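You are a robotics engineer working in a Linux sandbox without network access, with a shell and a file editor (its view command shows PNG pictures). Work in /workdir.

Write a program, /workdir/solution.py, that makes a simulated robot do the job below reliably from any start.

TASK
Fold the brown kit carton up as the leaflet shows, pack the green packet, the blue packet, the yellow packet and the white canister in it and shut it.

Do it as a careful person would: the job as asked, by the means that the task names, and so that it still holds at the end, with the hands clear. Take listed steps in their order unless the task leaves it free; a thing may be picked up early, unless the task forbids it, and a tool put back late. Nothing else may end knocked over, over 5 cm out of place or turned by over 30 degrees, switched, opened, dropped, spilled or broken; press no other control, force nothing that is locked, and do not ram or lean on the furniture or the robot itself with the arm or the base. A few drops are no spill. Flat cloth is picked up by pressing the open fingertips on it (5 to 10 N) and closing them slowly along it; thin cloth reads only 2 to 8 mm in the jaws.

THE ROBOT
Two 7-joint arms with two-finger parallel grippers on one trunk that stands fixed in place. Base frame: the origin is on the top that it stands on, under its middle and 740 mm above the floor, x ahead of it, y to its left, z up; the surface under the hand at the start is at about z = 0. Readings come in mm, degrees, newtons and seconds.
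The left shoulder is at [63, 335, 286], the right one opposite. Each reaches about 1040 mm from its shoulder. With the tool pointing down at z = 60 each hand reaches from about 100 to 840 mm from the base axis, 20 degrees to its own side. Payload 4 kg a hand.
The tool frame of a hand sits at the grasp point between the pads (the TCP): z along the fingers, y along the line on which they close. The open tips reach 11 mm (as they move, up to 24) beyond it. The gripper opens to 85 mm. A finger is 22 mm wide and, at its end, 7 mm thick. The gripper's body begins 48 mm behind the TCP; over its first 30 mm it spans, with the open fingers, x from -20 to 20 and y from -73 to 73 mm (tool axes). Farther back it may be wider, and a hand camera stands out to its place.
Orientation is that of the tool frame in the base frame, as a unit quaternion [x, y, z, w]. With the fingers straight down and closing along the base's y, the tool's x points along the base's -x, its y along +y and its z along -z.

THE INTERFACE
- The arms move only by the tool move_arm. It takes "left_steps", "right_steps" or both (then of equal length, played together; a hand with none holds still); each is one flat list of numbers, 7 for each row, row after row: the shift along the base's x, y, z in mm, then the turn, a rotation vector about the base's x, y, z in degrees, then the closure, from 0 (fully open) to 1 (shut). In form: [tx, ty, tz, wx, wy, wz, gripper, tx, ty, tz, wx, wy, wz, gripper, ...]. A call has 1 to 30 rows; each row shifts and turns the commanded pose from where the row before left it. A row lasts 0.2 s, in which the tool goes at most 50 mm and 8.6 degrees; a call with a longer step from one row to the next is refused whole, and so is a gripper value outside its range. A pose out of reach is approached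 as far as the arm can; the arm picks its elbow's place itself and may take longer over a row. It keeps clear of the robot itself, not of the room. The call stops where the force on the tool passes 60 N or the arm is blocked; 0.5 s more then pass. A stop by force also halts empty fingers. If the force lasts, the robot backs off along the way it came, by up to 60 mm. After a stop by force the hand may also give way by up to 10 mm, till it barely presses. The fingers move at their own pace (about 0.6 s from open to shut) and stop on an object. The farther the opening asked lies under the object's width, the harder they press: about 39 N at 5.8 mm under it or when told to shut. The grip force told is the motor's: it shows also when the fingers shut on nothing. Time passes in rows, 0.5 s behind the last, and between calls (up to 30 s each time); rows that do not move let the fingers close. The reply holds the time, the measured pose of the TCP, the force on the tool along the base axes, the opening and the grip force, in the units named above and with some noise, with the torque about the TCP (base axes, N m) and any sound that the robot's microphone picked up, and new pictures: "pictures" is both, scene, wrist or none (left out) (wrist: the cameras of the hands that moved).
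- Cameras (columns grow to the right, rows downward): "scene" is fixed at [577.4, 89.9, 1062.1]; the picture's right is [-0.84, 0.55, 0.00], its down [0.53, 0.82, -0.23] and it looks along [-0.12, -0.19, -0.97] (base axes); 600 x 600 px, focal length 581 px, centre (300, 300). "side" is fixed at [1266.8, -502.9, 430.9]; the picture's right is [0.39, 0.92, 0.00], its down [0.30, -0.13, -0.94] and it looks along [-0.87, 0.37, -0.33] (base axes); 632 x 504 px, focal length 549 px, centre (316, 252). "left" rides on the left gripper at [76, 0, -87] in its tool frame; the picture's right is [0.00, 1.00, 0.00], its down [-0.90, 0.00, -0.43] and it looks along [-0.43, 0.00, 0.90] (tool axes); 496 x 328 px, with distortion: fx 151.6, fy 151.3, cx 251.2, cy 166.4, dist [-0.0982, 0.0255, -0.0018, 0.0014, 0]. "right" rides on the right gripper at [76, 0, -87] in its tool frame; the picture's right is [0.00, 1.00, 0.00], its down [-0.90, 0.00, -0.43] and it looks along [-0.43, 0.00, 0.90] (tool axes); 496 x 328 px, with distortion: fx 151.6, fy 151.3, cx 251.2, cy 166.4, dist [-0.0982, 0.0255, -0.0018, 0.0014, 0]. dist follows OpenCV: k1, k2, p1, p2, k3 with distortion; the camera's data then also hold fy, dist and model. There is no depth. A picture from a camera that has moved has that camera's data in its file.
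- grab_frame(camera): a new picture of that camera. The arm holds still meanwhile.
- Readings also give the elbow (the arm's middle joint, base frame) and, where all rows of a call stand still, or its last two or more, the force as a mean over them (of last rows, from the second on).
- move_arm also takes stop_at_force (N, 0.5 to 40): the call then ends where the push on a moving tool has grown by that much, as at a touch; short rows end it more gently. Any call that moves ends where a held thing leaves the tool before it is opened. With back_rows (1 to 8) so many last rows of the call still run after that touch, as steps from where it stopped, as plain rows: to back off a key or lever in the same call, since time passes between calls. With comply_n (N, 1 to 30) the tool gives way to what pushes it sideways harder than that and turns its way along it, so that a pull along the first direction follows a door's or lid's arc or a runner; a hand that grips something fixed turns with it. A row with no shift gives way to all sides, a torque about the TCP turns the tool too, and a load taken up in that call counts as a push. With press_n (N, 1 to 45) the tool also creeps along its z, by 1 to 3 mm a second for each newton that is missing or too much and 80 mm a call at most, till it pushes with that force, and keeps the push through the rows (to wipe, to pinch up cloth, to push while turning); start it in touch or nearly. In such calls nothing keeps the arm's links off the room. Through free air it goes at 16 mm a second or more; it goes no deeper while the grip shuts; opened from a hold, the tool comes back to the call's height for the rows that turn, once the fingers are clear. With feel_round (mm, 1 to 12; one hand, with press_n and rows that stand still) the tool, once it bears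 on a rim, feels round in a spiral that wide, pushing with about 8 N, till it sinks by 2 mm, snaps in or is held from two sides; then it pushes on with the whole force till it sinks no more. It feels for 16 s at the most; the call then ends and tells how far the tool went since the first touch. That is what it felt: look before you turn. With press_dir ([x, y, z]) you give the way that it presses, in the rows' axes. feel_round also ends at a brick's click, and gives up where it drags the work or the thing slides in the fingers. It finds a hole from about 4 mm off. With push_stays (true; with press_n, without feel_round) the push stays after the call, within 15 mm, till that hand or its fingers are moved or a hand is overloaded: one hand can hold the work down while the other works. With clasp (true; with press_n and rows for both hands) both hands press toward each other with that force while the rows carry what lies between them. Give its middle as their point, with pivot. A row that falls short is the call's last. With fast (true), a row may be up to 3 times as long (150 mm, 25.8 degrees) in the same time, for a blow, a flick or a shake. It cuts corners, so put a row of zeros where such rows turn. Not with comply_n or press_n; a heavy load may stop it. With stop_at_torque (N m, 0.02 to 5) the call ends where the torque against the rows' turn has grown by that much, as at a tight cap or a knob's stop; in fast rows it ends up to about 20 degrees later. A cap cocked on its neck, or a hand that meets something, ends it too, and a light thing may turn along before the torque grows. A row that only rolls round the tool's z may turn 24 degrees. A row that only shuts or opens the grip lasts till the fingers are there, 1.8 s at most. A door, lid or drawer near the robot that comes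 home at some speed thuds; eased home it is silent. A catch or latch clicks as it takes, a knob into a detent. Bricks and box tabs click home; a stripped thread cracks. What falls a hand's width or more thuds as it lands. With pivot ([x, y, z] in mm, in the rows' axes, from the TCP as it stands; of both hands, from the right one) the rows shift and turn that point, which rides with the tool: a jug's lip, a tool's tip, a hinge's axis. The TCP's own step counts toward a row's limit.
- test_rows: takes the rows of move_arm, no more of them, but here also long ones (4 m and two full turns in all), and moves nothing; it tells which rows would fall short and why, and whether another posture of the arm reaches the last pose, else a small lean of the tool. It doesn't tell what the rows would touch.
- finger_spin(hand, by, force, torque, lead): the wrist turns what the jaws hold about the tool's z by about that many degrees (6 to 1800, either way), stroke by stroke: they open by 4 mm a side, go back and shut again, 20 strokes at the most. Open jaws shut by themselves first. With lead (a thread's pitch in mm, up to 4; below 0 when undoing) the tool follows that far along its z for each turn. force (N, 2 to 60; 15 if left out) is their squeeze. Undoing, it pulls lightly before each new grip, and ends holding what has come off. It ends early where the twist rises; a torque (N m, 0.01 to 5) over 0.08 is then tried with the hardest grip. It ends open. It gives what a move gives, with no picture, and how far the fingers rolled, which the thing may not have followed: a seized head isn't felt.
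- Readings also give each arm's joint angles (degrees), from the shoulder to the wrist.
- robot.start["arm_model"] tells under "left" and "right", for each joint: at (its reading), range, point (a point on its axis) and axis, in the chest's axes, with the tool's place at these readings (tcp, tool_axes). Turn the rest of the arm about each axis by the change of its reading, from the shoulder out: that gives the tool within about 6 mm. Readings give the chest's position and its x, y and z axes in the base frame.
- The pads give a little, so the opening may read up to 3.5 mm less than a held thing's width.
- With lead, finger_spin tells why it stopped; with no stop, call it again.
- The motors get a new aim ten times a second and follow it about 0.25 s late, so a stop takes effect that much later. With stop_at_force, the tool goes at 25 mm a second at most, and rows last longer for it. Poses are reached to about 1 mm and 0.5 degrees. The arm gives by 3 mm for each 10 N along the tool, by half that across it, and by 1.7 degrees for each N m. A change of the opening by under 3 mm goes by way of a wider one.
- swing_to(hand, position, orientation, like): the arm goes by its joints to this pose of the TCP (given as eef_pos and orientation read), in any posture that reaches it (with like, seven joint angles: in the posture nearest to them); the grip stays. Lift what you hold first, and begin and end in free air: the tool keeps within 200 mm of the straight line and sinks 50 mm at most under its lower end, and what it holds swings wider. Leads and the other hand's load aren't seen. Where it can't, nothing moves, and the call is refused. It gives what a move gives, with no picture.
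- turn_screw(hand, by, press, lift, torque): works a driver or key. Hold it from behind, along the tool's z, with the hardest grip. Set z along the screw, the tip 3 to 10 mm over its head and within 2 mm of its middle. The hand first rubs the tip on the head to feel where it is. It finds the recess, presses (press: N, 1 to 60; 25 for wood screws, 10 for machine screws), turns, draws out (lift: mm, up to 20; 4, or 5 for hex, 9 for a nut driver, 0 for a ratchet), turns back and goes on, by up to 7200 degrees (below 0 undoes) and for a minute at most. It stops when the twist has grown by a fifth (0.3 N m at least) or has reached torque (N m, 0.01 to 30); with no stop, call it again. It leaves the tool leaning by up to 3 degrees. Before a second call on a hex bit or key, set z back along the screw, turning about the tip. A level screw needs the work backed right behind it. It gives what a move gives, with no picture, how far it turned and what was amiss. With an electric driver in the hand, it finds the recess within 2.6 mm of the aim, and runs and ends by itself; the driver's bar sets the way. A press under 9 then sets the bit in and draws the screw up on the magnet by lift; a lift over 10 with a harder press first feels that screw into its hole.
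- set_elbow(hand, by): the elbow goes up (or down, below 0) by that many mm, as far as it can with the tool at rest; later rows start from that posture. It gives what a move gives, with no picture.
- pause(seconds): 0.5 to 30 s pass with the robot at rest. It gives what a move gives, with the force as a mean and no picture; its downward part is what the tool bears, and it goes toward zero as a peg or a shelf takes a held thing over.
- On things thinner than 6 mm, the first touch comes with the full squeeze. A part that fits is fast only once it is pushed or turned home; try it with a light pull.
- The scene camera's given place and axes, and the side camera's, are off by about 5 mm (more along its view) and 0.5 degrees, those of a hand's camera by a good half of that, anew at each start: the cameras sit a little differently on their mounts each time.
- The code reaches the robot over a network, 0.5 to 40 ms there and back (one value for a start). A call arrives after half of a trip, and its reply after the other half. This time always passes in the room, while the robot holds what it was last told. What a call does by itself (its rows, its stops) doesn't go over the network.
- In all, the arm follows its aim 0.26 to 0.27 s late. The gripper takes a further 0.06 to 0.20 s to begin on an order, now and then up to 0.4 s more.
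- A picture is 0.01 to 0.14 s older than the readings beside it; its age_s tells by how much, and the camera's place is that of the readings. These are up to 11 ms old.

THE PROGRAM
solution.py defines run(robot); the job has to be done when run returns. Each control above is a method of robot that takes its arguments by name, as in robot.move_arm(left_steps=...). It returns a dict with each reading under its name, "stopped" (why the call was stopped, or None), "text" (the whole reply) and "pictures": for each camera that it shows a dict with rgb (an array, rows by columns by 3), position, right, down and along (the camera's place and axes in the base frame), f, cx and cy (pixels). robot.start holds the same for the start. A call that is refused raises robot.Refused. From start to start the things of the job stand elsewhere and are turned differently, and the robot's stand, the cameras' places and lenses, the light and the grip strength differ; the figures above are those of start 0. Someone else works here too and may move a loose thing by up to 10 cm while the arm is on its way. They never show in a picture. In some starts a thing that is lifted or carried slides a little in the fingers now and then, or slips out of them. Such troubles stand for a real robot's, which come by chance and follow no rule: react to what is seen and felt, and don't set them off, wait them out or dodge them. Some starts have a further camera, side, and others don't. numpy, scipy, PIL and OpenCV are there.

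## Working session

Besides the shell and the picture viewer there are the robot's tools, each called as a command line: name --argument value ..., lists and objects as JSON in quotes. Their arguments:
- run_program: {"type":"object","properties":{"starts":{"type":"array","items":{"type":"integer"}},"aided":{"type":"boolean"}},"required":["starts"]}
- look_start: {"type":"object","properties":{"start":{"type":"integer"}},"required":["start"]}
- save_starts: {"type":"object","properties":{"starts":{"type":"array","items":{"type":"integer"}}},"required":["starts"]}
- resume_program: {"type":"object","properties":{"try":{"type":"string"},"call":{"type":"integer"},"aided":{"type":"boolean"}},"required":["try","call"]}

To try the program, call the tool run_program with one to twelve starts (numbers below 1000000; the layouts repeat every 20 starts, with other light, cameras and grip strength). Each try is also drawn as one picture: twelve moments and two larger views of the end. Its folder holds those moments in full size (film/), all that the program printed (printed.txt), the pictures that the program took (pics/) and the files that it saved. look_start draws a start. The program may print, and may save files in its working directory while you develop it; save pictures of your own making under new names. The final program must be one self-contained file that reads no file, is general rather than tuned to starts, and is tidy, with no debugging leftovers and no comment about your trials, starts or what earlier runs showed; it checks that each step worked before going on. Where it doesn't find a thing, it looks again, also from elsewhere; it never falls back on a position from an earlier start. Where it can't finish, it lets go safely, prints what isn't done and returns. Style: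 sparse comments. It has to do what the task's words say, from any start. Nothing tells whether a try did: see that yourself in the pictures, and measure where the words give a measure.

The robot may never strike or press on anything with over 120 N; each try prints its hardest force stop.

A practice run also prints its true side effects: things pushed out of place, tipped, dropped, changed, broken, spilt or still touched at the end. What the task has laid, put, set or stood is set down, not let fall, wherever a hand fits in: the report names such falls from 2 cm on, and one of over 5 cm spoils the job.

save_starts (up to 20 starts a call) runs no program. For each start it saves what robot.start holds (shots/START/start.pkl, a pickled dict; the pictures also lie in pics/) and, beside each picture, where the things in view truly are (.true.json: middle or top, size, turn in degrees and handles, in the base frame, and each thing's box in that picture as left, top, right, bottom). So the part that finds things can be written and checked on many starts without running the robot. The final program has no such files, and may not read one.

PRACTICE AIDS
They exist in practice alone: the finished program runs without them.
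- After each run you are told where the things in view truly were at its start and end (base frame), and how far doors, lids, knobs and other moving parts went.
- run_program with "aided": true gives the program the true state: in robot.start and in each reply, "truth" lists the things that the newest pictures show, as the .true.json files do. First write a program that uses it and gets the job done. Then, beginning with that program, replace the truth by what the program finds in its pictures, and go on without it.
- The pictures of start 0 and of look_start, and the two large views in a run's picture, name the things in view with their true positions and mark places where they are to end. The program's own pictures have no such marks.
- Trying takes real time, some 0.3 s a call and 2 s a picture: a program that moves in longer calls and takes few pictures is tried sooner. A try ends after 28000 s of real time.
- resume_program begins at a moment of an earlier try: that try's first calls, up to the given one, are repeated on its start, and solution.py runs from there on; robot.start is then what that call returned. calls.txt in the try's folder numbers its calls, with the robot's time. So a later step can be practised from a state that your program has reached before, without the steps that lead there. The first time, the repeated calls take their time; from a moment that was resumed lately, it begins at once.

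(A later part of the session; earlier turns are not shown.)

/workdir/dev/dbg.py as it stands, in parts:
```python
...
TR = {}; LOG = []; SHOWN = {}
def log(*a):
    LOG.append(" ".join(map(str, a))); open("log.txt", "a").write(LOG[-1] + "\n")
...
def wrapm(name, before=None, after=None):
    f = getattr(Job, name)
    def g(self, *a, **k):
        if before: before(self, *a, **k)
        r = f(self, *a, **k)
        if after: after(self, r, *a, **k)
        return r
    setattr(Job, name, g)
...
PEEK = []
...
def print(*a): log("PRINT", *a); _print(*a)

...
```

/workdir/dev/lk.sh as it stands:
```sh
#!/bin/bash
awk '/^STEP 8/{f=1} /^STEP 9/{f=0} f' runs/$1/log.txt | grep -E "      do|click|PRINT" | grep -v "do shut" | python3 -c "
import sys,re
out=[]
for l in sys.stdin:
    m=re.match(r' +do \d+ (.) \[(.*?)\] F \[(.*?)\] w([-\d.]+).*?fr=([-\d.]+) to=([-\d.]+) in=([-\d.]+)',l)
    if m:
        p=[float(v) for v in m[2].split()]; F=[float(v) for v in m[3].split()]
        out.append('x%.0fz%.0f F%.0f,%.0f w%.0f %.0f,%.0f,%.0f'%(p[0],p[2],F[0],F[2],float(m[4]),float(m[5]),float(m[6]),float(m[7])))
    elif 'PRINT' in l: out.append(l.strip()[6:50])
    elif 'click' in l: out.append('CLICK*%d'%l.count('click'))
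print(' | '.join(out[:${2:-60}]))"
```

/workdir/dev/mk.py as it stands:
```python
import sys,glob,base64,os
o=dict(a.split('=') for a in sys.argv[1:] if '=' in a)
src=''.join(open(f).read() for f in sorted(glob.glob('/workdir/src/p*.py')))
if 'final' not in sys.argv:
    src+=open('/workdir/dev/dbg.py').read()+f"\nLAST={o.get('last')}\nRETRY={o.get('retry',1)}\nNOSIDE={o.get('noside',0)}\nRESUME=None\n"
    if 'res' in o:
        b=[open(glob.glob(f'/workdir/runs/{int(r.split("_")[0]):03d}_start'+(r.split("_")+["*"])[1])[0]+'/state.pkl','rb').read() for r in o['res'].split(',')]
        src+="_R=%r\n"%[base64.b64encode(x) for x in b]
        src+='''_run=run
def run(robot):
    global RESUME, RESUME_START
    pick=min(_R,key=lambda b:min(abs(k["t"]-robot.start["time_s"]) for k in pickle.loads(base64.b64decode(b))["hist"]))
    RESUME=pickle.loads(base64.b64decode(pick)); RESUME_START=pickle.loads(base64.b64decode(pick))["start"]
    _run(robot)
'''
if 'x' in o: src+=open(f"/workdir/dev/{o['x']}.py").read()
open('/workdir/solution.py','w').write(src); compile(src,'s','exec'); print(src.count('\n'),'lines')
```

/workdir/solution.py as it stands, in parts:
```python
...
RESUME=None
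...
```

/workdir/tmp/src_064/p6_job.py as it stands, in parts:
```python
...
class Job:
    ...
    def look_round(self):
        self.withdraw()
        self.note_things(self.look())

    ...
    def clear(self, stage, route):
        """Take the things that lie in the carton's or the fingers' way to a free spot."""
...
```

```bash
cd /workdir && sed -n 258,285p runs/064_start601/calls.txt | tr '\n' ';'; echo; sed -n 418,460p runs/064_start601/calls.txt | grep -n grab | tr '\n' ';'; echo; ls runs/064_start600/pics/*.png | sed 's/.*\///' | tail -32 | tr '\n' ' '; echo; tail -75 runs/064_start600/calls.txt | tr '\n' ';'; cat src/p2_arm.py | sed -n 1,192p
```

```text
258 535.0 s grab_frame;259 535.0 s grab_frame;260 535.0 s grab_frame;261 542.7 s move_arm;262 546.2 s pause;263 548.3 s move_arm;264 551.9 s swing_to;265 553.2 s move_arm;266 557.1 s swing_to;267 560.9 s swing_to;268 560.9 s grab_frame;269 560.9 s grab_frame;270 561.0 s grab_frame;271 561.0 s grab_frame;272 569.7 s swing_to;273 571.4 s move_arm;274 571.4 s grab_frame;275 571.4 s grab_frame;276 575.1 s move_arm;277 579.9 s swing_to;278 579.9 s grab_frame;279 580.0 s grab_frame;280 580.0 s grab_frame;281 580.0 s grab_frame;282 582.6 s move_arm;283 584.7 s move_arm;284 585.8 s move_arm;285 587.9 s move_arm;
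5:422 852.5 s grab_frame;6:423 852.5 s grab_frame;7:424 852.6 s grab_frame;8:425 852.6 s grab_frame;10:427 866.4 s grab_frame;11:428 866.4 s grab_frame;15:432 875.4 s grab_frame;16:433 875.5 s grab_frame;17:434 875.5 s grab_frame;18:435 875.5 s grab_frame;34:451 921.2 s grab_frame;35:452 921.2 s grab_frame;36:453 921.2 s grab_frame;37:454 921.3 s grab_frame;40:457 937.0 s grab_frame;41:458 937.0 s grab_frame;
491_left.png 492_side.png 495_scene.png 496_right.png 497_left.png 498_side.png 507_right.png 508_scene.png 510_scene.png 511_right.png 512_left.png 513_side.png 517_scene.png 518_right.png 519_left.png 520_side.png 527_scene.png 528_right.png 529_left.png 530_side.png 533_left.png 537_right.png 541_left.png 545_right.png 549_left.png 554_right.png 558_left.png 563_right.png 567_left.png 571_right.png 577_left.png 582_right.png 
477 972.3 s grab_frame;478 977.6 s swing_to;479 977.6 s grab_frame;480 977.7 s grab_frame;481 977.8 s grab_frame;482 977.8 s grab_frame;483 983.0 s swing_to;484 984.8 s swing_to;485 986.3 s move_arm;486 986.4 s grab_frame;487 986.4 s grab_frame;488 986.5 s grab_frame;489 986.5 s grab_frame;490 990.3 s move_arm;491 992.3 s move_arm;492 994.1 s move_arm;493 995.4 s move_arm;494 997.2 s swing_to;495 999.7 s swing_to;496 999.8 s grab_frame;497 999.8 s grab_frame;498 999.9 s grab_frame;499 999.9 s grab_frame;500 1004.7 s swing_to;501 1007.4 s swing_to;502 1007.5 s grab_frame;503 1010.3 s swing_to;504 1013.1 s swing_to;505 1016.4 s swing_to;506 1016.4 s grab_frame;507 1019.7 s swing_to;508 1023.0 s swing_to;509 1025.8 s swing_to;510 1025.9 s grab_frame;511 1028.8 s swing_to;512 1031.7 s swing_to;513 1035.6 s swing_to;514 1035.6 s grab_frame;515 1039.5 s swing_to;516 1042.4 s swing_to;517 1045.2 s swing_to;518 1045.2 s grab_frame;519 1048.1 s swing_to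;520 1050.8 s swing_to;521 1053.9 s swing_to;522 1054.0 s grab_frame;523 1056.9 s swing_to;524 1060.4 s swing_to;525 1063.7 s swing_to;526 1063.7 s grab_frame;527 1067.2 s swing_to;528 1070.5 s swing_to;529 1073.8 s swing_to;530 1077.0 s swing_to;531 1077.1 s grab_frame;532 1081.1 s swing_to;533 1084.7 s swing_to;534 1088.0 s swing_to;535 1088.0 s grab_frame;536 1091.6 s swing_to;537 1094.8 s swing_to;538 1097.2 s swing_to;539 1097.2 s grab_frame;540 1100.7 s swing_to;541 1103.4 s swing_to;542 1106.9 s swing_to;543 1110.2 s swing_to;544 1110.2 s grab_frame;545 1113.6 s swing_to;546 1116.8 s swing_to;547 1118.8 s swing_to;548 1120.5 s swing_to;549 1120.6 s grab_frame;550 1122.6 s swing_to;551 1124.4 s swing_to;

# ---------------------------------------------------------------- the arms

UPPER_ARM, FOREARM, HAND = 421.0, 314.4, 311.0
TIP = 24.0
SWIVELS = vec(0, 25, -25, 50, -50)
HAND_BALLS = vec(
    (0, 0, 10, 14), (0, 25, -30, 18), (0, -25, -30, 18), (0, 45, -60, 25), (0, -45, -60, 25), (0, 0, -90, 42),
    (0, 0, -140, 46), (0, 0, -195, 48), (0, 0, -250, 52), (78, 0, -90, 24), (58, 28, -152, 22), (58, -28, -152, 22),
    (-48, 0, -115, 26))
FOREARM_AT, UPPER_ARM_AT = np.linspace(0, 1, 7)[:, None], np.linspace(0.14, 0.82, 6)[:, None]
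RADII = np.r_[HAND_BALLS[:, 3], [62] * len(FOREARM_AT), [64] * len(UPPER_ARM_AT)]
JOINT_LOW, JOINT_HIGH = vec(-175, -126, -175, 8, -175, -117, -175), vec(175, 126, 175, 145, 175, 117, 175)
MAST = vec((0, 0, 20, 50), (55, 0, 90, 38), (-60, 0, 90, 38), (-150, 0, 850, 75),
           *[(14 - 0.21 * z, 0, z, 45) for z in range(110, 800, 75)])


def upright(camera_side):
    """Tool axes with the fingers straight down."""
    return np.column_stack([camera_side, np.cross(-Z, camera_side), -Z])


class Arm:
    """A shoulder-elbow-wrist arm. Its angles q are the joint readings with like signs on both sides."""

    def __init__(self, start, hand):
        self.side = 1 if hand == "left" else -1
        self.signs = vec(-self.side, 1, self.side, 1, self.side, 1, self.side)
        joints = vec(*start["arm_model"][hand]["point"]) + start["chest position"]
        self.shoulder = vec(*joints[0, :2], joints[1, 2])
        self.column = vec(*[(*self.shoulder[:2], z, 55) for z in np.linspace(30, self.shoulder[2], 5)])

    def solve(self, T, swivel):
        """Angles for poses T with the third joint at swivel; NaN where they are out of reach."""
        R = T[..., :3, :3]
        d = T[..., :3, 3] - HAND * R[..., 2] - self.shoulder
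        with np.errstate(invalid="ignore"):
            q4 = np.degrees(np.arccos((norm(d) ** 2 - UPPER_ARM ** 2 - FOREARM ** 2) / (2 * UPPER_ARM * FOREARM)))
            aside = FOREARM * sin(q4) * sin(swivel)
            ahead = np.sqrt(norm(d[..., :2]) ** 2 - aside ** 2)
        q1 = wrap(atan(d[..., 1], d[..., 0]) - atan(aside, ahead))
        q2 = atan(ahead, d[..., 2]) - atan(FOREARM * sin(q4) * cos(swivel), UPPER_ARM + FOREARM * cos(q4))
        W = np.swapaxes(turn(Z, q1) @ turn(Y, q2) @ turn(Z, swivel) @ turn(Y, q4), -1, -2) @ R
        wrist = (atan(W[..., 1, 2], W[..., 0, 2]), atan(norm(W[..., :2, 2]), W[..., 2, 2]),
                 atan(-W[..., 2, 1], W[..., 2, 0]))
        return np.stack(np.broadcast_arrays(q1, q2, swivel, q4, *wrist), -1)

    def links(self, q):
        """Elbow, wrist, tool point and tool axes."""
        q = np.moveaxis(q, -1, 0)
        upper = turn(Z, q[0]) @ turn(Y, q[1])
        fore = upper @ turn(Z, q[2]) @ turn(Y, q[3])
        axes = fore @ turn(Z, q[4]) @ turn(Y, q[5]) @ turn(Z, q[6] + 180)
        elbow = self.shoulder + UPPER_ARM * upper[..., 2]
        wrist = elbow + FOREARM * fore[..., 2]
        return elbow, wrist, wrist + HAND * axes[..., 2], axes

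    def balls(self, q):
        return self.balls_on(*self.links(q))

    def balls_on(self, elbow, wrist, point, axes):
        """Centres of the balls that stand for hand, forearm and upper arm."""
        elbow, wrist, point = elbow[..., None, :], wrist[..., None, :], point[..., None, :]
        return np.concatenate([point + HAND_BALLS[:, :3] @ np.swapaxes(axes, -1, -2),
                               wrist + FOREARM_AT * (elbow - wrist),
                               elbow + UPPER_ARM_AT * (self.shoulder - elbow)], -2)

    def tool_pose(self, q):
        _, _, point, axes = self.links(q)
        return pose(axes, point)

    def poised(self, bearing, radius, z, roll=0):
        """Angles with the tool pointing down, at a bearing from the shoulder."""
        out = turn(Z, bearing) @ X
        q = self.solve(pose(upright(out), self.shoulder * (1, 1, 0) + radius * out + z * Z), 0)
        return np.r_[q[:6], roll]


def joint_margin(q):
    return (np.minimum(q - JOINT_LOW, JOINT_HIGH - q) * (1, 1, 1, 1.5, 1, 1, 1)).min(-1)


def ball_gaps(a, radii_a, b, radii_b):
    """The gap from each ball of a to the nearest ball of b."""
    squares = (a * a).sum(-1)[..., :, None] + (b * b).sum(-1)[..., None, :] - 2 * a @ np.swapaxes(b, -1, -2)
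    return (np.sqrt(np.maximum(squares, 0)) - radii_b).min(-1) - radii_a


Way = namedtuple("Way", "score hand index q")


class Planner:
    """Rates paths by their room: degrees from the joint limits or mm from obstacles, whichever is less."""

    ENOUGH = 28

    def __init__(self, start):
        self.arms = {hand: Arm(start, hand) for hand in HANDS}
        self.fixed = np.vstack([MAST] + [arm.column for arm in self.arms.values()])
        self.feet = vec((0, 0), *[arm.shoulder[:2] for arm in self.arms.values()])
        self.leaflet, self.floor = None, 0
        self.chance = np.random.default_rng(0)

    def room(self, balls, obstacles=None):
        """How far each ball of an arm stays from everything else."""
        room = ball_gaps(balls, RADII, self.fixed[:, :3], self.fixed[:, 3])
        room[..., -3:] = np.inf
        if obstacles is not None:
            room = np.minimum(room, ball_gaps(balls, RADII, obstacles[:, :3], obstacles[:, 3]))
        if self.leaflet is not None:
            room = np.minimum(room, leaflet_distance(self.leaflet, balls) - RADII - 10)
        return room

    def rate(self, hand, paths, obstacles=None):
        """Score, angles and balls of each path (an array of poses) in its best posture."""
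        arm = self.arms[hand]
        q = arm.solve(paths[:, None], SWIVELS[:, None])
        balls = arm.balls(q)
        room = np.min([joint_margin(q), 1.3 * q[..., 5], self.room(balls, obstacles).min(-1)], 0)
        room = np.nan_to_num(room, nan=-99).min(-1)
        room[(np.abs(np.diff(q, axis=2)) > 150).any((2, 3))] = -99
        score = np.minimum(room, self.ENOUGH) - 0.05 * np.abs(SWIVELS) + 0.02 * arm.side * -SWIVELS
        best = np.arange(len(paths)), score.argmax(1)
        return score[best], q[best], balls[best]

    def one_hand(self, paths, obstacles, cost=0):
        ways = []
        for hand in HANDS:
            score, q, _ = self.rate(hand, paths, obstacles[hand])
            score = score - cost - 0.02 * np.nan_to_num(np.abs(q[:, :, [0, 6]]).max(1).sum(-1))
            ways.append(Way(score.max(), hand, score.argmax(), q[score.argmax()]))
        return max(ways, key=lambda way: way.score)

    def two_hands(self, holds, works, together, costs):
        """The best pair of a holding and a working path; together lists the keys that are held at one time."""
        pairs = []
        for holder, worker in (HANDS, HANDS[::-1]):
            (hold_score, hold_q, a), (work_score, work_q, b) = self.rate(holder, holds), self.rate(worker, works)
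            score = np.minimum.outer(hold_score, work_score)
            i, j = np.nonzero(score >= 0)
            if len(i):
                gap = ball_gaps(a[:, together[0]][i], RADII, b[:, together[1]][j], RADII).min((1, 2))
                score[i, j] = np.minimum(score[i, j], 1.5 * gap + 12)
            i, j = np.unravel_index((score - costs[holder]).argmax(), score.shape)
            pairs.append((Way(score[i, j] - costs[holder][i, j], holder, i, hold_q[i]),
                          Way(score[i, j], worker, j, work_q[j])))
        return max(pairs, key=lambda pair: pair[0].score)

    def route(self, hand, start, goal, obstacles):
        """Postures through which the arm swings clear of everything from start to goal."""
        arm = self.arms[hand]

        def room(q):
            balls = arm.balls(q)
            return np.minimum(self.room(balls, obstacles), balls[..., 2] - RADII - self.floor)

        def legs(a, b):
            """The cost of straight swings, and how deep they cut into things. Near its ends a route may be tight."""
            q = np.linspace(*np.broadcast_arrays(a, b), 32)
            had = room(q)
            wanted = np.min([room(end) + 0.5 * np.abs(q - end).max(-1)[..., None] for end in (start, goal)], 0)
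            lack = np.maximum(0, np.minimum(wanted, 40) - had - 2).max((0, -1))
            return lack + 0.005 * np.abs(q[-1] - q[0]).max(-1) + 0.5, (np.minimum(wanted, 10) - had).max((0, -1))

        routes = [(*legs(start, goal), [])]
        if routes[0][0] > 2:
            stops = self.stops_between(arm, start, goal)
            stops = stops[room(stops).min(-1) > 25]
            (out, out_cut), (home, home_cut) = legs(start, stops), legs(stops, goal)
            routes += zip(out + home, np.maximum(out_cut, home_cut), stops[:, None])
            if min(route[0] for route in routes) > 4 and len(stops):
                i, j = vec(*itertools.product(out.argsort()[:10], home.argsort()[:10])).astype(int).T
                cost, cut = legs(stops[i], stops[j])
                cut = np.max([out_cut[i], cut, home_cut[j]], 0)
                routes += zip(out[i] + cost + home[j], cut, zip(stops[i], stops[j]))
        _, cut, stops = min(routes, key=lambda route: route[0])
        if cut > 18:
            raise Setback("the arm has no free way")
        return [start, *stops, goal]

    def stops_between(self, arm, start, goal):
        """Postures to try on the way: over both ends, drawn in toward the shoulder, and some at random."""
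        stops = []
        for q in (start, goal):
            for offset in itertools.product((0, -90, 90), (0, -90, 90), (110, 230)):
                stop = arm.solve(shift(offset) @ arm.tool_pose(q), q[2])
                stops.append(stop if q[5] > 0 else np.r_[stop[:4], wrap(stop[4] + 180), -stop[5], wrap(stop[6] + 180)])
            stops += [arm.poised(q[0] + aside, 330, z, q[6]) for aside in (0, 30, -30) for z in (300, 450)]
        scatter = self.chance.normal(0, 1, (80, 7)) * (25, 25, 25, 25, 25, 30, 25)
        stops = np.vstack([stops, np.linspace(start, goal, len(scatter)) + scatter])
        return stops[np.nan_to_num(joint_margin(stops)) > 5]
```

```bash
cd /workdir && cat > dev/x_roll.py <<'E'

def _pre(j):
    if RESUME and not getattr(j, "relooked", 0): j.relooked = 1; j.look_round()
    PEEK[:] = ["side", "front", "top", "inner"] if TR else []
wrapm("roll_front", before=_pre, after=lambda j, r: PEEK.clear())
E
python3 dev/mk.py last=8 x=x_roll res=65_601 retry=0
```

```text
2079 lines
```

resume_program --try "064_start601" --call 271 --aided true

```text
start 601: the program ran to its end; ended at 626 s after 53 calls; force stops 0; side effects: none; picture: runs/066_start601/film.png
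truly, at the start (base frame, mm): brown kit carton middle [340.0, -9.0, 2.0], turned 149.0 degrees; green packet middle [499.0, -160.0, 9.0], turned 100.0 degrees; brown kit carton inside top [339.0, -10.0, 3.0], turned 149.0 degrees; blue packet middle [413.0, -251.0, 9.0], turned 84.0 degrees; yellow packet middle [169.0, 115.0, 9.0], turned 28.0 degrees; white canister middle [66.0, 56.0, 9.0], turned 82.0 degrees; brown kit carton inner wall middle [419.0, 121.0, 2.0], turned to -0.0 degrees (shut 90.0, open 0.0); brown kit carton wall top middle [405.0, 97.0, 2.0], turned to -0.0 degrees (shut 90.0, open 0.0); brown kit carton front wall middle [390.0, 74.0, 2.0], turned to -0.0 degrees (shut 90.0, open 0.0); brown kit carton left front ear middle [490.0, 14.0, 2.0], turned to -0.0 degrees (shut 90.0, open 0.0); brown kit carton right front ear middle [292.0, 135.0, 2.0], turned to -0.0 degrees (shut 90.0, open 0.0); brown kit carton left side middle [439.0, -69.0, 2.0], turned to 0.0 degrees (shut 90.0, open 0.0); brown kit carton left back ear middle [389.0, -151.0, 2.0], turned to 0.0 degrees (shut 90.0, open 0.0); brown kit carton right side middle [241.0, 52.0, 2.0], turned to 0.0 degrees (shut 90.0, open 0.0); brown kit carton left lid wing middle [331.0, -226.0, 2.0], turned to 0.0 degrees (shut 90.0, open 0.0); brown kit carton back wall middle [290.0, -91.0, 2.0], turned to -0.0 degrees (shut 90.0, open 0.0)
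truly, at the end (base frame, mm): brown kit carton middle [461.0, -49.0, 2.0], turned 148.0 degrees; green packet middle [550.0, -350.0, 9.0], turned 100.0 degrees; brown kit carton inside top [460.0, -50.0, 3.0], turned 148.0 degrees; blue packet middle [600.0, -424.0, 9.0], turned 84.0 degrees; yellow packet middle [169.0, 115.0, 9.0], turned 28.0 degrees; white canister middle [66.0, 56.0, 9.0], turned 82.0 degrees; carton leaflet middle [424.0, -530.0, 133.0], turned 145.0 degrees
truly, parts that move: brown kit carton inner wall turns from 90 (shut) to 0 (open) degrees: -0 at the start, -1.6 to 10.7 on the way, 1.4 at the end; brown kit carton wall top turns from 90 (shut) to 0 (open) degrees: -0 at the start, -0.1 to 57.2 on the way, 29.9 at the end; brown kit carton front wall turns from 90 (shut) to 0 (open) degrees: -0 at the start, -0 to 91.6 on the way, 50.4 at the end; brown kit carton left front ear turns from 90 (shut) to 0 (open) degrees: -0 at the start, -7.3 to 155.9 on the way, 89.1 at the end; brown kit carton right front ear turns from 90 (shut) to 0 (open) degrees: -0 at the start, -18.3 to 153.6 on the way, 88.6 at the end; brown kit carton left side turns from 90 (shut) to 0 (open) degrees: 0 at the start, 0 to 138.1 on the way, 82.4 at the end; brown kit carton left back ear turns from 90 (shut) to 0 (open) degrees: 0 at the start, -7.2 to 153.5 on the way, 88.4 at the end; brown kit carton right side turns from 90 (shut) to 0 (open) degrees: 0 at the start, 0 to 142.7 on the way, 84.7 at the end
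END call 312 real 93 fr=50 to=30 in=1 ba=0 li=-0 s+=85 e++=89 e-+=89 s-=82 e+-=89 e--=88
```

```bash
cd /workdir; d=$(ls -d runs/066*); sed 's/q3.*q6 [-0-9]* //' $d/log.txt | cut -c1-150
```

```text
resumed 536.0 561.0
STEP 7 call 259 t=561 real=0 raising the front wall
  263 561s look a1.00 [460. -50.  58.] err [-1.1  0.3 -0.1] s+=88 e++=88 e-+=86 s-=84 e+-=86 e--=91
    things g:1/-0 b:2/0 y:1/0 w:2/-0
      do shut 265 right 0.0
  267 571s look a0.96 [460. -50.  58.] err [-1.4  0.1 -0.1] s+=88/85 e++=88/88 e-+=88/89 s-=83/82 e+-=89/89 e--=92/88
      do 268 r [-16.3   5.9   6. ] F [-8.  2. 35.] w0.0 fr=0.1 to=-0.1 in=None [ 1. -0.  1.]
  274 579s look a0.98 [460. -50.  58.] err [-1.4 -0.  -0.1] s+=84/85
  engage right left Press F [-7. -6. 34.]
      do 275 l [197.   -0.1  41.9] F [ 1. -1.  0.] w0.0 oF [-8.  2. 34.] fr=0.1 to=-0.1 in=-0.1 [1. 0. 1.]
      do 277 l [187.2  -0.3   0.1] F [6. 0. 0.] w0.0 oF [-6.  2. 33.] fr=0.2 to=-0.1 in=-0.1 [1. 0. 1.]
      do 279 l [187.1  -0.2  -0.1] F [9. 0. 1.] w0.0 oF [-7.  2. 34.] fr=0.0 to=-0.1 in=-0.1 [1. 0. 1.]
      do 281 l [187.1  -0.3  -0.1] F [11.  1.  0.] w0.0 oF [-8.  3. 34.] fr=0.0 to=-0.1 in=-0.1 [1. 0. 1.]
      do 283 l [160.5  -0.1  49.5] F [-0. -0. -0.] w0.0 oF [-9.  2. 35.] fr=-0.0 to=7.2 in=-1.6 [1. 0. 1.]
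      do 285 l [193.6   0.6  50.2] F [ 1.  1. -1.] w0.0 oF [-7.  2. 34.] fr=-0.0 to=7.2 in=-1.6 [1. 0. 1.]
      do 287 l [190.5   1.5  -5.9] F [1. 0. 0.] w0.0 oF [-7.  2. 34.] fr=-0.0 to=7.2 in=-1.6 [1. 0. 1.]
      do 289 l [186.8   0.3  -5.6] F [7. 0. 1.] w0.0 oF [-6.  3. 34.] fr=-0.0 to=6.9 in=-1.4 [1. 0. 1.]
      do 291 l [186.6   0.3  -4.5] F [10.  0.  0.] w0.0 oF [-6.  3. 33.] fr=-0.0 to=7.7 in=-1.0 [1. 0. 1.]
      do 293 l [163.3   0.2  50.1] F [ 4. -1.  0.] w0.0 oF [-7.  1. 33.] fr=21.0 to=23.8 in=9.5 [1. 0. 1.]
      do 295 l [193.8   1.   49.6] F [ 1. -1.  0.] w0.0 oF [-7.  3. 34.] fr=4.1 to=8.9 in=0.3 [1. 0. 1.]
  299 598s look a0.93 [461. -50.  58.] err [-1.  -0.3 -0.1] fr=7/4 to=0/9 e+-=86/89
      do 301 l [48.1 -1.2 62.6] F [ 5.  3. 10.] w0.0 oF [-7.  2. 32.] fr=91.6 to=55.7 in=10.7 [ 1. -1.  1.]
      do 304 l [127.2   0.2 115.7] F [0. 0. 0.] w0.0 oF [-8.  1. 33.] fr=50.5 to=29.9 in=1.4 [ 1. -1.  1.]
  312 626s look a1.00 [460. -50.  58.] err [-1.1  0.4 -0. ] fr=51/50 to=29/30 s+=89/85
    things g:2/-0 b:2/0 y:1/0 w:1/-0
PRINT END call 312 real 93 fr=50 to=30 in=1 ba=0 li=-0 s+=85 e++=89 e-+=89 s-=82 e+-=89 e--=88
```

```bash
cd /workdir && python3 - <<'E'
import glob,re
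for d in sorted(glob.glob('runs/06[2356]_start*'))+sorted(glob.glob('runs/05[5-9]_start*'))+sorted(glob.glob('runs/060_start*')):
    try: L=open(d+'/log.txt').read()
    except: continue
    if 'STEP 8' not in L: continue
    pre=L.split('STEP 8')[0]; lock=L.split('STEP 8')[1].split('STEP 9')[0]
    roll=pre.split('STEP 7')[-1]
    def last(k):
        m=re.findall(re.escape(k)+r'=(-?\d+)/(-?\d+)',pre); return m[-1] if m else None
    tops=[float(x) for x in re.findall(r' to=([-\d.]+) in',lock)]
    F=re.findall(r'do \d+ . \[ *1[56]\d\.\d? +[-\d.]+ +(?:4[5-9]|5\d)\.\d? *\] F \[ *(-?\d+)',roll)
    print(d[5:],last('s+'),last('s-'),'topmax',max(tops[:4]) if tops else None,'carryF',F)
E
grep -E "look|STEP" runs/065_start601/log.txt | cut -c1-140 | sed -n 1,60p
```

```text
062_start512 ('85', '84') ('85', '84') topmax 97.1 carryF ['7']
062_start513 ('85', '85') ('84', '84') topmax 97.8 carryF ['7']
062_start515 ('85', '85') ('84', '84') topmax 97.4 carryF ['6']
062_start517 ('85', '84') ('84', '84') topmax 97.9 carryF ['7']
062_start518 ('87', '85') ('84', '83') topmax 97.3 carryF ['7']
062_start529 ('83', '83') ('85', '85') topmax 97.3 carryF ['0', '4']
063_start520 ('87', '86') ('85', '83') topmax 97.8 carryF ['7']
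063_start523 ('85', '84') ('88', '86') topmax 97.5 carryF ['6']
063_start524 ('84', '84') ('88', '84') topmax 98.0 carryF ['6']
063_start530 ('85', '83') ('84', '84') topmax 84.8 carryF ['8']
063_start532 ('84', '83') ('86', '85') topmax 97.2 carryF ['7']
063_start533 ('91', '85') ('83', '83') topmax 93.3 carryF ['7']
063_start534 ('85', '84') ('84', '83') topmax 83.6 carryF ['7']
063_start535 ('86', '85') ('84', '83') topmax 97.4 carryF ['7']
063_start536 ('85', '84') ('85', '84') topmax 97.1 carryF ['7']
063_start537 ('86', '84') ('84', '83') topmax 97.5 carryF ['6']
063_start538 ('85', '85') ('85', '83') topmax 97.8 carryF ['6']
063_start539 ('86', '84') ('85', '84') topmax 97.5 carryF ['6']
065_start601 ('86', '85') ('84', '82') topmax 97.8 carryF ['7']
065_start621 ('86', '85') ('85', '83') topmax 96.7 carryF ['7']
065_start641 ('85', '84') ('84', '83') topmax 98.1 carryF ['6']
055_start202 ('85', '85') ('85', '83') topmax None carryF ['7']
055_start204 ('83', '82') ('92', '84') topmax None carryF ['7']
055_start205 ('87', '85') ('85', '84') topmax None carryF ['6']
055_start208 ('85', '84') ('85', '83') topmax None carryF ['6']
055_start209 ('85', '84') ('84', '84') topmax None carryF ['7']
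055_start211 ('86', '84') ('90', '84') topmax None carryF ['7']
055_start212 ('87', '84') ('86', '84') topmax None carryF ['7']
055_start213 ('86', '84') ('83', '84') topmax None carryF ['6']
055_start215 ('89', '85') ('84', '84') topmax None carryF ['6']
055_start216 ('86', '84') ('83', '84') topmax None carryF ['7']
055_start219 ('85', '85') ('85', '85') topmax None carryF ['-1', '6']
056_start204 None None topmax None carryF []
058_start202 ('85', '84') ('84', '83') topmax 96.7 carryF ['7']
058_start204 ('85', '84') ('93', '85') topmax 98.1 carryF ['5']
058_start205 ('86', '84') ('84', '83') topmax 95.9 carryF ['7']
058_start214 ('85', '84') ('84', '83') topmax 74.6 carryF ['6']
058_start300 ('85', '84') ('85', '84') topmax 88.5 carryF ['7']
058_start301 ('87', '85') ('84', '82') topmax 98.0 carryF ['6']
058_start303 ('86', '83') ('84', '84') topmax 76.2 carryF ['8']
058_start306 ('86', '85') ('85', '85') topmax 98.4 carryF ['-1', '0', '5']
058_start307 ('85', '84') ('86', '85') topmax 98.2 carryF ['6']
058_start310 ('84', '83') ('84', '83') topmax 98.0 carryF ['6']
058_start317 ('84', '84') ('83', '83') topmax 96.5 carryF ['6']
058_start318 ('86', '86') ('85', '83') topmax 67.4 carryF ['7']
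059_start214 ('85', '84') ('84', '83') topmax 35.3 carryF ['6', '3', '3', '3']
059_start301 ('85', '84') ('85', '83') topmax 34.6 carryF ['6', '3', '3', '3']
059_start303 ('87', '83') ('83', '84') topmax 35.8 carryF ['6', '3', '2', '2']
059_start307 ('85', '84') ('85', '85') topmax 37.7 carryF ['7', '3', '3', '1']
059_start310 ('86', '85') ('83', '83') topmax 34.9 carryF ['6', '4', '4', '3']
059_start318 ('85', '85') ('85', '83') topmax 34.6 carryF ['-0', '6', '3', '3', '2']
060_start403 ('83', '83') ('88', '85') topmax 98.0 carryF ['-1', '6']
060_start404 ('87', '85') ('85', '84') topmax 97.8 carryF ['6']
060_start408 ('86', '86') ('83', '83') topmax 98.1 carryF ['7']
060_start409 ('84', '83') ('86', '84') topmax 97.9 carryF ['6', '5']
060_start411 ('85', '84') ('86', '84') topmax 98.0 carryF ['6', '3']
060_start412 ('88', '84') ('83', '83') topmax 97.9 carryF ['6']
060_start413 ('85', '85') ('84', '83') topmax 97.5 carryF ['6']
060_start414 ('84', '85') ('83', '83') topmax 95.1 carryF ['6']
060_start415 ('85', '84') ('85', '84') topmax 97.5 carryF ['6']
060_start416 ('85', '84') ('85', '85') topmax 97.4 carryF ['6']
060_start417 ('86', '84') ('93', '84') topmax 97.6 carryF ['6']
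060_start419 ('85', '85') ('85', '84') topmax 97.2 carryF ['6']
STEP 0 call 0 t=0 real=0 finding the things
STEP 1 call 33 t=87 real=73 folding the sides ('side', 1) 10 79
  47 129s look a0.99 [339. -10.  59.] err [-0.9  0.5 -0.4]
  60 150s look a0.99 [339.  -9.  59.] err [-1.1  0.8 -0.4]
  77 181s look a0.99 [339.  -9.  59.] err [-0.4  1.3 -0.5]
  90 203s look a0.99 [339.  -9.  59.] err [-1.1  0.9 -0.4]
  97 212s look a0.98 [339. -10.  58.] err [-0.9  0.4 -0.5]
  105 226s look a0.99 [452. -46.  57.] err [-0.5  0.4  0.2]
  108 231s look a0.93 [452. -47.  57.] err [-1.  -0.   0.3]
  116 245s look a0.98 [453. -46.  57.] err [-1.1 -0.2  0.2]
  124 254s look a0.94 [456. -47.  57.] err [-1.6 -0.6  0.4] s+=7/7
  136 288s look a0.95 [456. -46.  57.] err [-0.9 -0.1  0.4] s+=84/84 e++=0/-5 e-+=0/-5
STEP 2 call 136 t=288 real=260 folding the sides ('side', -1) 10 79
  140 299s look a0.96 [454. -46.  58.] err [-1.8  1.5  0.5] s+=77/84
  146 307s look a0.95 [456. -46.  58.] err [-0.2 -0.5  0.5] s+=83/84
  155 317s look a0.88 [456. -47.  57.] err [-1.2 -0.3  0.4] s-=11/12
  167 350s look a0.94 [455. -46.  57.] err [-1.  -0.5  0.3] s-=84/82
STEP 3 call 167 t=350 real=361 folding the ears ('ear', 1, 1)
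  170 357s look a0.89 [455. -47.  57.] err [-1.5 -0.6  0.5]
  177 368s look a0.94 [456. -45.  57.] err [-0.6  0.2  0.5]
  189 393s look a0.98 [457. -45.  57.] err [-1.5  0.3  0.3] e++=93/89
STEP 4 call 189 t=393 real=434 folding the ears ('ear', 1, -1)
  193 403s look a0.98 [456. -45.  57.] err [-1.7  1.   0.3]
  201 414s look a0.95 [457. -44.  57.] err [-0.7  0.2  0.3] e++=89/89
  213 441s look a0.98 [457. -44.  57.] err [-1.6  0.2 -0.6] e++=93/89 e+-=87/88
STEP 5 call 213 t=441 real=512 folding the ears ('ear', -1, 1)
  216 449s look a0.96 [457. -45.  58.] err [-1.8 -0.1 -0.4] e++=89/89
  224 461s look a0.98 [458. -43.  58.] err [-0.1 -0.  -0.5] e+-=82/88
  236 488s look a1.00 [458. -43.  57.] err [-1.3 -0.2 -0.5] e++=94/89 e-+=89/88
STEP 6 call 236 t=488 real=588 folding the ears ('ear', -1, -1)
  241 502s look a0.96 [457. -43.  58.] err [-2.   0.6 -0.5] s+=86/85 e+-=87/88
  248 510s look a0.98 [460. -44.  58.] err [-0.6 -0.6 -0.5] e++=89/89
  259 536s look a1.00 [459. -44.  58.] err [-0.4  0.4 -0.4] e--=89/88
STEP 7 call 259 t=536 real=665 raising the front wall
  263 548s look a0.95 [459. -45.  58.] err [-1.   0.2 -0.3] e-+=86/88
  271 556s look a0.98 [460. -44.  58.] err [-1.2 -0.7 -0.4]
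  289 565s look a0.95 [459. -45.  58.] err [-1.8 -0.1 -0.3] to=0/4
  304 593s look a0.99 [460. -44.  58.] err [-1.4  0.8 -0.3] fr=51/51 to=31/32 in=3/1
STEP 8 call 304 t=593 real=781 locking the front wall
  307 602s look a0.94 [460. -44.  58.] err [-1.6  0.8 -0.3]
  316 611s look a0.97 [460. -43.  58.] err [-1.2  1.  -0.1]
  354 658s look a0.98 [460. -43.  58.] err [-1.2  1.3 -0.2] fr=90/89 to=90/93 in=90/86 s+=89/90 e-+=89/88 s-=89/90 e+-=90/90 e--=95/88
```

```bash
cd /workdir && for r in 058_start214 058_start303 058_start318 063_start530 063_start534 063_start533 060_start414; do echo == $r; bash dev/lk.sh $r 24; done; echo; bash dev/lk.sh 059_start318 70; diff <(grep -A22 "^class Lock" runs/058_start318/solution.py) <(grep -A22 "^class Lock" src/p4_paths.py)
```

```text
== 058_start214
x-27z6 F-10,33 w0 50,30,1 | x179z61 F-0,0 w62 50,30,1 | x54z50 F1,5 w63 91,59,19 | x54z22 F-1,3 w39 88,75,58 | x59z18 F1,3 w30 88,78,69 | x69z17 F2,-0 w9 90,71,110 | x70z10 F1,16 w9 90,72,108 | x70z10 F4,-0 w9 90,73,108 | x59z16 F3,-2 w33 87,56,90 | x70z15 F4,-3 w9 90,66,114 | x70z12 F1,18 w9 90,69,111 | x70z12 F5,0 w9 90,69,111 | x59z16 F2,1 w32 88,58,89 | x70z15 F4,-2 w9 90,66,114 | x71z10 F3,14 w9 90,68,112 | x71z10 F5,0 w9 90,68,112 | x67z111 F-1,0 w50 52,43,68 | Setback: the tabs did not click home | x-26z6 F-10,33 w0 52,43,68 | x143z52 F0,-1 w62 52,43,68 | x64z42 F-1,-0 w63 61,43,67 | x55z19 F-1,2 w38 88,45,92 | x59z17 F-0,5 w29 89,47,102 | x69z15 F0,0 w9 90,62,118
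== 058_start303
x-27z6 F-10,41 w0 51,32,1 | x178z62 F-0,0 w62 51,32,1 | x55z50 F1,5 w63 91,57,22 | x54z20 F-1,2 w39 91,76,57 | x58z16 F-1,1 w32 88,82,64 | x70z16 F2,-2 w9 90,72,108 | x70z12 F0,19 w9 90,75,106 | x70z12 F1,1 w9 90,75,105 | x59z16 F-1,-1 w31 90,74,105 | x70z13 F3,-1 w9 90,74,106 | x70z12 F1,20 w9 90,76,104 | x70z12 F4,-1 w9 90,76,104 | x59z16 F0,0 w32 90,75,104 | x70z14 F4,-0 w9 90,75,105 | x70z10 F2,18 w9 90,76,104 | x70z10 F3,-1 w9 90,76,104 | x70z111 F-1,0 w50 90,76,103 | Setback: the tabs did not click home | x-28z6 F-10,40 w0 90,76,103 | x144z54 F0,-0 w62 90,76,103 | x63z42 F-2,-0 w62 90,76,103 | x55z19 F0,0 w39 90,76,103 | x58z15 F0,0 w32 90,76,103 | x69z14 F3,1 w9 90,76,104
== 058_start318
x-28z6 F-7,38 w0 50,31,1 | x144z53 F-1,0 w62 53,31,2 | x65z44 F2,2 w65 91,53,6 | x57z28 F3,9 w47 90,67,9 | x61z23 F3,7 w44 84,80,10 | x65z21 F-1,4 w42 82,89,10 | x67z12 F-2,17 w38 86,91,24 | x68z15 F-1,3 w35 86,92,18 | x62z17 F4,5 w39 90,86,12 | x67z16 F-3,4 w35 86,93,16 | x67z12 F-1,23 w35 87,97,17 | x67z12 F-1,3 w35 87,97,16 | x60z17 F2,4 w39 88,88,13 | x66z19 F-2,5 w34 85,90,15 | x66z12 F-3,18 w35 86,92,22 | x67z14 F-2,4 w35 86,93,20 | x68z109 F0,-0 w51 52,56,10 | Setback: the tabs did not click home | x-28z6 F-9,40 w0 52,56,10 | x180z63 F0,-1 w62 52,56,10 | x58z52 F3,6 w65 69,86,11 | x48z29 F-8,11 w46 72,87,23 | x47z26 F-13,14 w41 72,84,28 | x54z26 F-16,12 w41 72,77,38
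== 063_start530
x-28z6 F9,28 w0 50,31,1 | x179z57 F-1,-0 w66 50,31,1 | x56z50 F2,3 w48 92,63,8 | x63z14 F-1,2 w22 89,85,78 | x68z14 F-1,-2 w10 90,72,108 | x68z14 F1,6 w10 90,72,108 | x70z72 F0,0 w40 90,72,107 | CLICK*2 | x65z52 F4,18 w0 91,80,99 | x65z52 F5,24 w0 91,83,96 | x64z51 F8,34 w0 91,90,89
== 063_start534
x-26z6 F-7,31 w0 50,31,1 | x179z58 F0,-0 w66 50,31,1 | x56z52 F2,5 w48 91,60,10 | x63z14 F4,3 w21 90,84,79 | x69z14 F1,3 w10 90,71,109 | x70z10 F-0,4 w9 90,79,101 | x68z69 F0,0 w40 90,79,100 | CLICK*2 | x66z52 F-2,20 w0 90,81,98 | x65z51 F-2,28 w0 90,88,91
== 063_start533
x-28z6 F-6,43 w0 50,33,1 | x180z57 F-0,0 w66 50,33,1 | x55z51 F1,4 w47 91,60,11 | x60z12 F-0,0 w24 90,93,65 | Setback: injected before rock | x-28z6 F-7,40 w0 52,52,33 | x181z57 F0,0 w66 52,52,33 | x56z49 F2,-1 w46 84,54,34 | x62z16 F2,9 w22 90,88,72 | x68z16 F0,7 w10 90,72,108 | x69z16 F-1,11 w9 90,74,106 | x67z70 F-0,1 w40 90,75,104 | CLICK*2 | x65z52 F-0,21 w0 90,87,92 | x64z50 F-1,32 w0 90,94,85
== 060_start414
x-28z6 F-7,31 w0 50,31,1 | x180z57 F-0,-0 w66 50,31,1 | x57z50 F2,5 w47 91,61,10 | x61z12 F3,3 w25 90,95,62 | x70z13 F6,-2 w10 90,72,108 | x70z13 F4,4 w9 90,74,106 | x66z71 F0,0 w40 90,75,104 | CLICK*2 | x62z50 F-2,10 w0 90,81,98

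x181z57 F1,0 w66 52,30,1 | x138z56 F1,-0 w66 57,31,1 | x114z58 F0,-1 w66 72,32,1 | x89z55 F1,0 w66 87,35,2 | x73z52 F2,1 w63 91,46,5 | x62z51 F3,2 w55 91,54,7 | x56z51 F2,4 w46 91,61,11 | x54z47 F1,7 w45 91,63,21 | x53z43 F-1,10 w46 91,66,29 | x54z32 F1,5 w41 90,90,23 | x55z25 F-0,4 w37 88,98,31 | x58z18 F-1,5 w32 88,98,46 | x61z14 F-0,5 w26 89,97,57 | x62z13 F1,5 w24 89,97,62 | x63z13 F0,6 w20 90,84,80 | x64z13 F1,4 w19 90,78,88 | x69z14 F1,5 w10 90,70,110 | x69z14 F3,5 w10 90,71,109 | x68z14 F-3,1 w11 90,70,108 | x68z14 F-2,2 w12 90,70,108 | x67z13 F-4,-0 w14 90,70,109 | x67z13 F-3,2 w15 90,70,106 | x68z14 F-3,1 w12 90,70,107 | x68z14 F-3,-1 w12 90,70,107 | x69z13 F-1,2 w9 90,72,108 | CRASH 8 locking the front wall ne 2038, in r
2c2
<     """One finger swings the inner wall in by its far edge while the other backs the front wall; then both pinch it."""
---
>     """One finger swings the inner wall in while the other stands the front wall up; then both pinch them together."""
6,10c6,16
<         self.down = [self.inner(*key) for key in ((24, 50, 55, 18), (25.5, 40, 50.5, 15), (29.5, 30.5, 46, 12),
<                                                   (36, 22.5, 39, 9))]
<         self.pinch = [self.inner(*key) for key in ((43, 17, 31.5, 6), (48, 14, 26, 4), (53.5, 13.5, 20, 2),
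<                                                    (59, 14.5, 14, 1))] + [self.at(68.5, 16, 0)]
<         self.keys = [self.inner(150, HOVER + 20, 62, 20), *self.over(False)[::3], *self.down[1::2], self.pinch[-1]]
---
>         self.over = [self.inner(*key) for key in (
>             (150, 68, 66, 20), (108, 70, 66, 25), (85, 74, 66, 30), (62, 74, 66, 35), (47, 70, 62, 35),
>             (40, 66, 53, 35), (35, 60, 46, 30))]
>         self.down = [self.inner(*key) for key in (
>             (33, 52, 44.5, 22), (33, 44, 43, 17), (34.5, 35, 40.5, 12), (38, 25.5, 37, 8), (43, 17, 31.5, 4),
>             (48, 12.5, 26, 0), (51, 11, 22, -2))]
>         # Rocking the jaws lifts the tabs over the base, and then draws them down into their slots.
>         self.rock = [self.at(x, z, 0, tilt) for x, z, tilt in (
>             (65, 11.5, -2), (66, 12.5, 2), (67.5, 13.5, 6), (68.5, 14, 10),
>             (68.5, 14, 5), (68.5, 13.5, 0), (68, 13, -2))]
>         self.keys = [self.inner(150, HOVER + 20, 66, 20), *self.over[::3], self.down[2], self.down[-1], self.rock[3]]
15,19d20
<     def over(self, bent):
<         """Push the front wall upright by the inner wall, which hangs lower if it has been bent before."""
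<         keys = ((115, 63), (88, 63), (60, 63), (34, 53)) if bent else ((150, 72), (95, 86), (50, 86), (33, 72), (26, 58))
<         return [self.inner(x, z, 62, 20) for x, z in keys]
< 
23d23
< 
```

```bash
cd /workdir && cat tmp/pk4.py; echo ------; cat dev/tv2.py | head -60; echo -----; cat runs/064_start600/pics/527_scene.json | head -c 900; echo; cat dev/ed.py; ls tmp/*.py
```

```text
import sys; sys.path.insert(0,'/workdir/dev')
from off import *
from multiprocessing import Pool
def edge(st):
    L=st%20
    if L in (3,4,9,17): e={3:487,4:510,9:552,17:500}[L]; return lambda p:p[0]<e
    if L in (10,11): return lambda p:p[0]<628
    e={1:630,6:610,7:630,13:600,15:600,16:600,19:600}.get(L,640); return lambda p:p[0]+p[1]<e
def one(a):
    run,st=a; j=load(run,st,1); on=edge(st); out=[]; t0=time.time()
    def table_under(pts):
        while 0<j.table.doubt(pts).max()<np.inf:
            s=pts[j.table.doubt(pts).argmax(),:2]; j.table.learn(s,on(s))
        return j.table.doubt(pts).max()==0
    def carry(name,targets,packing):
        p=j.plan_carry(name,j.things[name][1],targets,packing,-3)
        if p is None: raise Setback('no plan '+name)
        out.append(f"{name[0]}{'P' if packing else 'a'}{p[0].hand[0]}{p[0].score+p[1].cost:.0f}t{np.degrees(np.arccos(-p[1].axes[2,2])):.0f}")
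        j.things[name]=name,p[3]; return p[0].hand
    def slide(place): j.carton=j.carton.moved(place); out.append(str(place.round().astype(int)))
    j.table_under=table_under; j.carry=carry; j.slide=slide; j.look_round=j.withdraw=lambda *a:None; j.look=lambda *a:[]; j.note_things=lambda v,n=THINGS:dict(j.things)
    try:
        j.settle(TRAY_STAGE); j.carton=j.carton.bent(LOCKED); j.set=LOCKED
        j.carton=j.carton.bent({('ear',-1,s):88 for s in SIGNS}); j.settle(LID_STAGE)
        j.carton=j.carton.bent({'back':30,'flap':48,('wing',1):86,('wing',-1):86})
        for n in THINGS: j.pack(n)
    except (Setback,GiveUp) as e: out.append('FAIL '+repr(e))
    print(st,*out,'%.0fs'%(time.time()-t0),flush=True)
L=[(58,s) for s in (202,204,205,214,300,301,303,306,307,310,317,318)]+[(55,s) for s in (208,209,211,212,213,215,216,219)]
if len(sys.argv)>1: L=[a for a in L if str(a[1]) in sys.argv]
with Pool(2) as P: P.map(one,L,1)
------
exec(open('dev/tv.py').read().split('ims=[];L')[0])
ims=[];lab=[]
for i,n in((4,'y'),(6,'y'),(7,'y'),(8,'y'),(19,'y'),(8,'w'),(15,'w')):
    n=[k for k in THINGS if k[0]==n][0]; s,T=layout(i)
    V=[View(Camera(k,p),p,body(s,k)) for k,p in s['pictures'].items()]
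    for v in V: v.sort_out(None)
    c=find_carton(V,Carton((0,0,0))); lf=find_leaflet(V,c)
    for v in V:
        v.sort_out(lf); bl=np.where(v.hidden,np.nan,0).astype(np.float32); S=sightings(v,n,bl)
        for P,l in [(T[n]['centre'],'true')]+[((x,y,9),'%.1f %.0f %.0f'%(w,x,y)) for w,x,y,_ in S]:
            uv=v.project(vec(*P))
            if np.isfinite(sample(v.bright,uv[None])).all():
                im=s['pictures'][v.camera.name]['rgb'][...,::-1].copy(); m=im.copy(); m[v.hidden]=(255,0,0)
                if n in v.colours: m[v.colours[n]]=(0,0,255)
                ims.append(np.vstack([cv2.resize(cv2.getRectSubPix(k,(40,30),tuple(map(float,uv))),(120,90),interpolation=cv2.INTER_NEAREST) for k in(im,m)])); lab.append(f'{i}{v.camera.name[:2]} {l}')
mont(ims,'tmp/m.png',13,1,lab)
-----
{"position": [384.3, -93.5, 1090.6], "right": [-0.8781, -0.4785, 0.0], "down": [-0.4751, 0.8718, -0.1194], "along": [0.0571, -0.1049, -0.9928], "f": 469.5, "cx": 300.0, "cy": 300.0, "age_s": 0.043}
def sub(f, a, b, n=1):
    s=open(f).read(); assert s.count(a)==n, (f, a, s.count(a)); open(f,'w').write(s.replace(a,b))
def between(f, a, b, new):
    s=open(f).read(); i=s.index(a); j=s.index(b,i+1) if b else len(s); open(f,'w').write(s[:i]+new+s[j:])
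P1,P2,P3,P4,P5,P6=['/workdir/src/'+n+'.py' for n in 'p1_geo p2_arm p3_see p4_paths p5_move p6_job'.split()]
DBG='/workdir/dev/dbg.py'
tmp/a.py
tmp/b.py
tmp/e.py
tmp/e1.py
tmp/e2.py
tmp/e3.py
tmp/e4.py
tmp/final_061.py
tmp/final_064.py
tmp/lf.py
tmp/lf2.py
tmp/lf3.py
tmp/lk.py
tmp/lk2.py
tmp/lk3.py
tmp/lk4.py
tmp/mont.py
tmp/pk.py
tmp/pk2.py
tmp/pk3.py
tmp/pk4.py
tmp/t1.py
tmp/t2.py
tmp/t3.py
tmp/t4.py
tmp/t5.py
tmp/t6.py
tmp/v416.py
tmp/yl.py
tmp/yl2.py
tmp/zs.py
```

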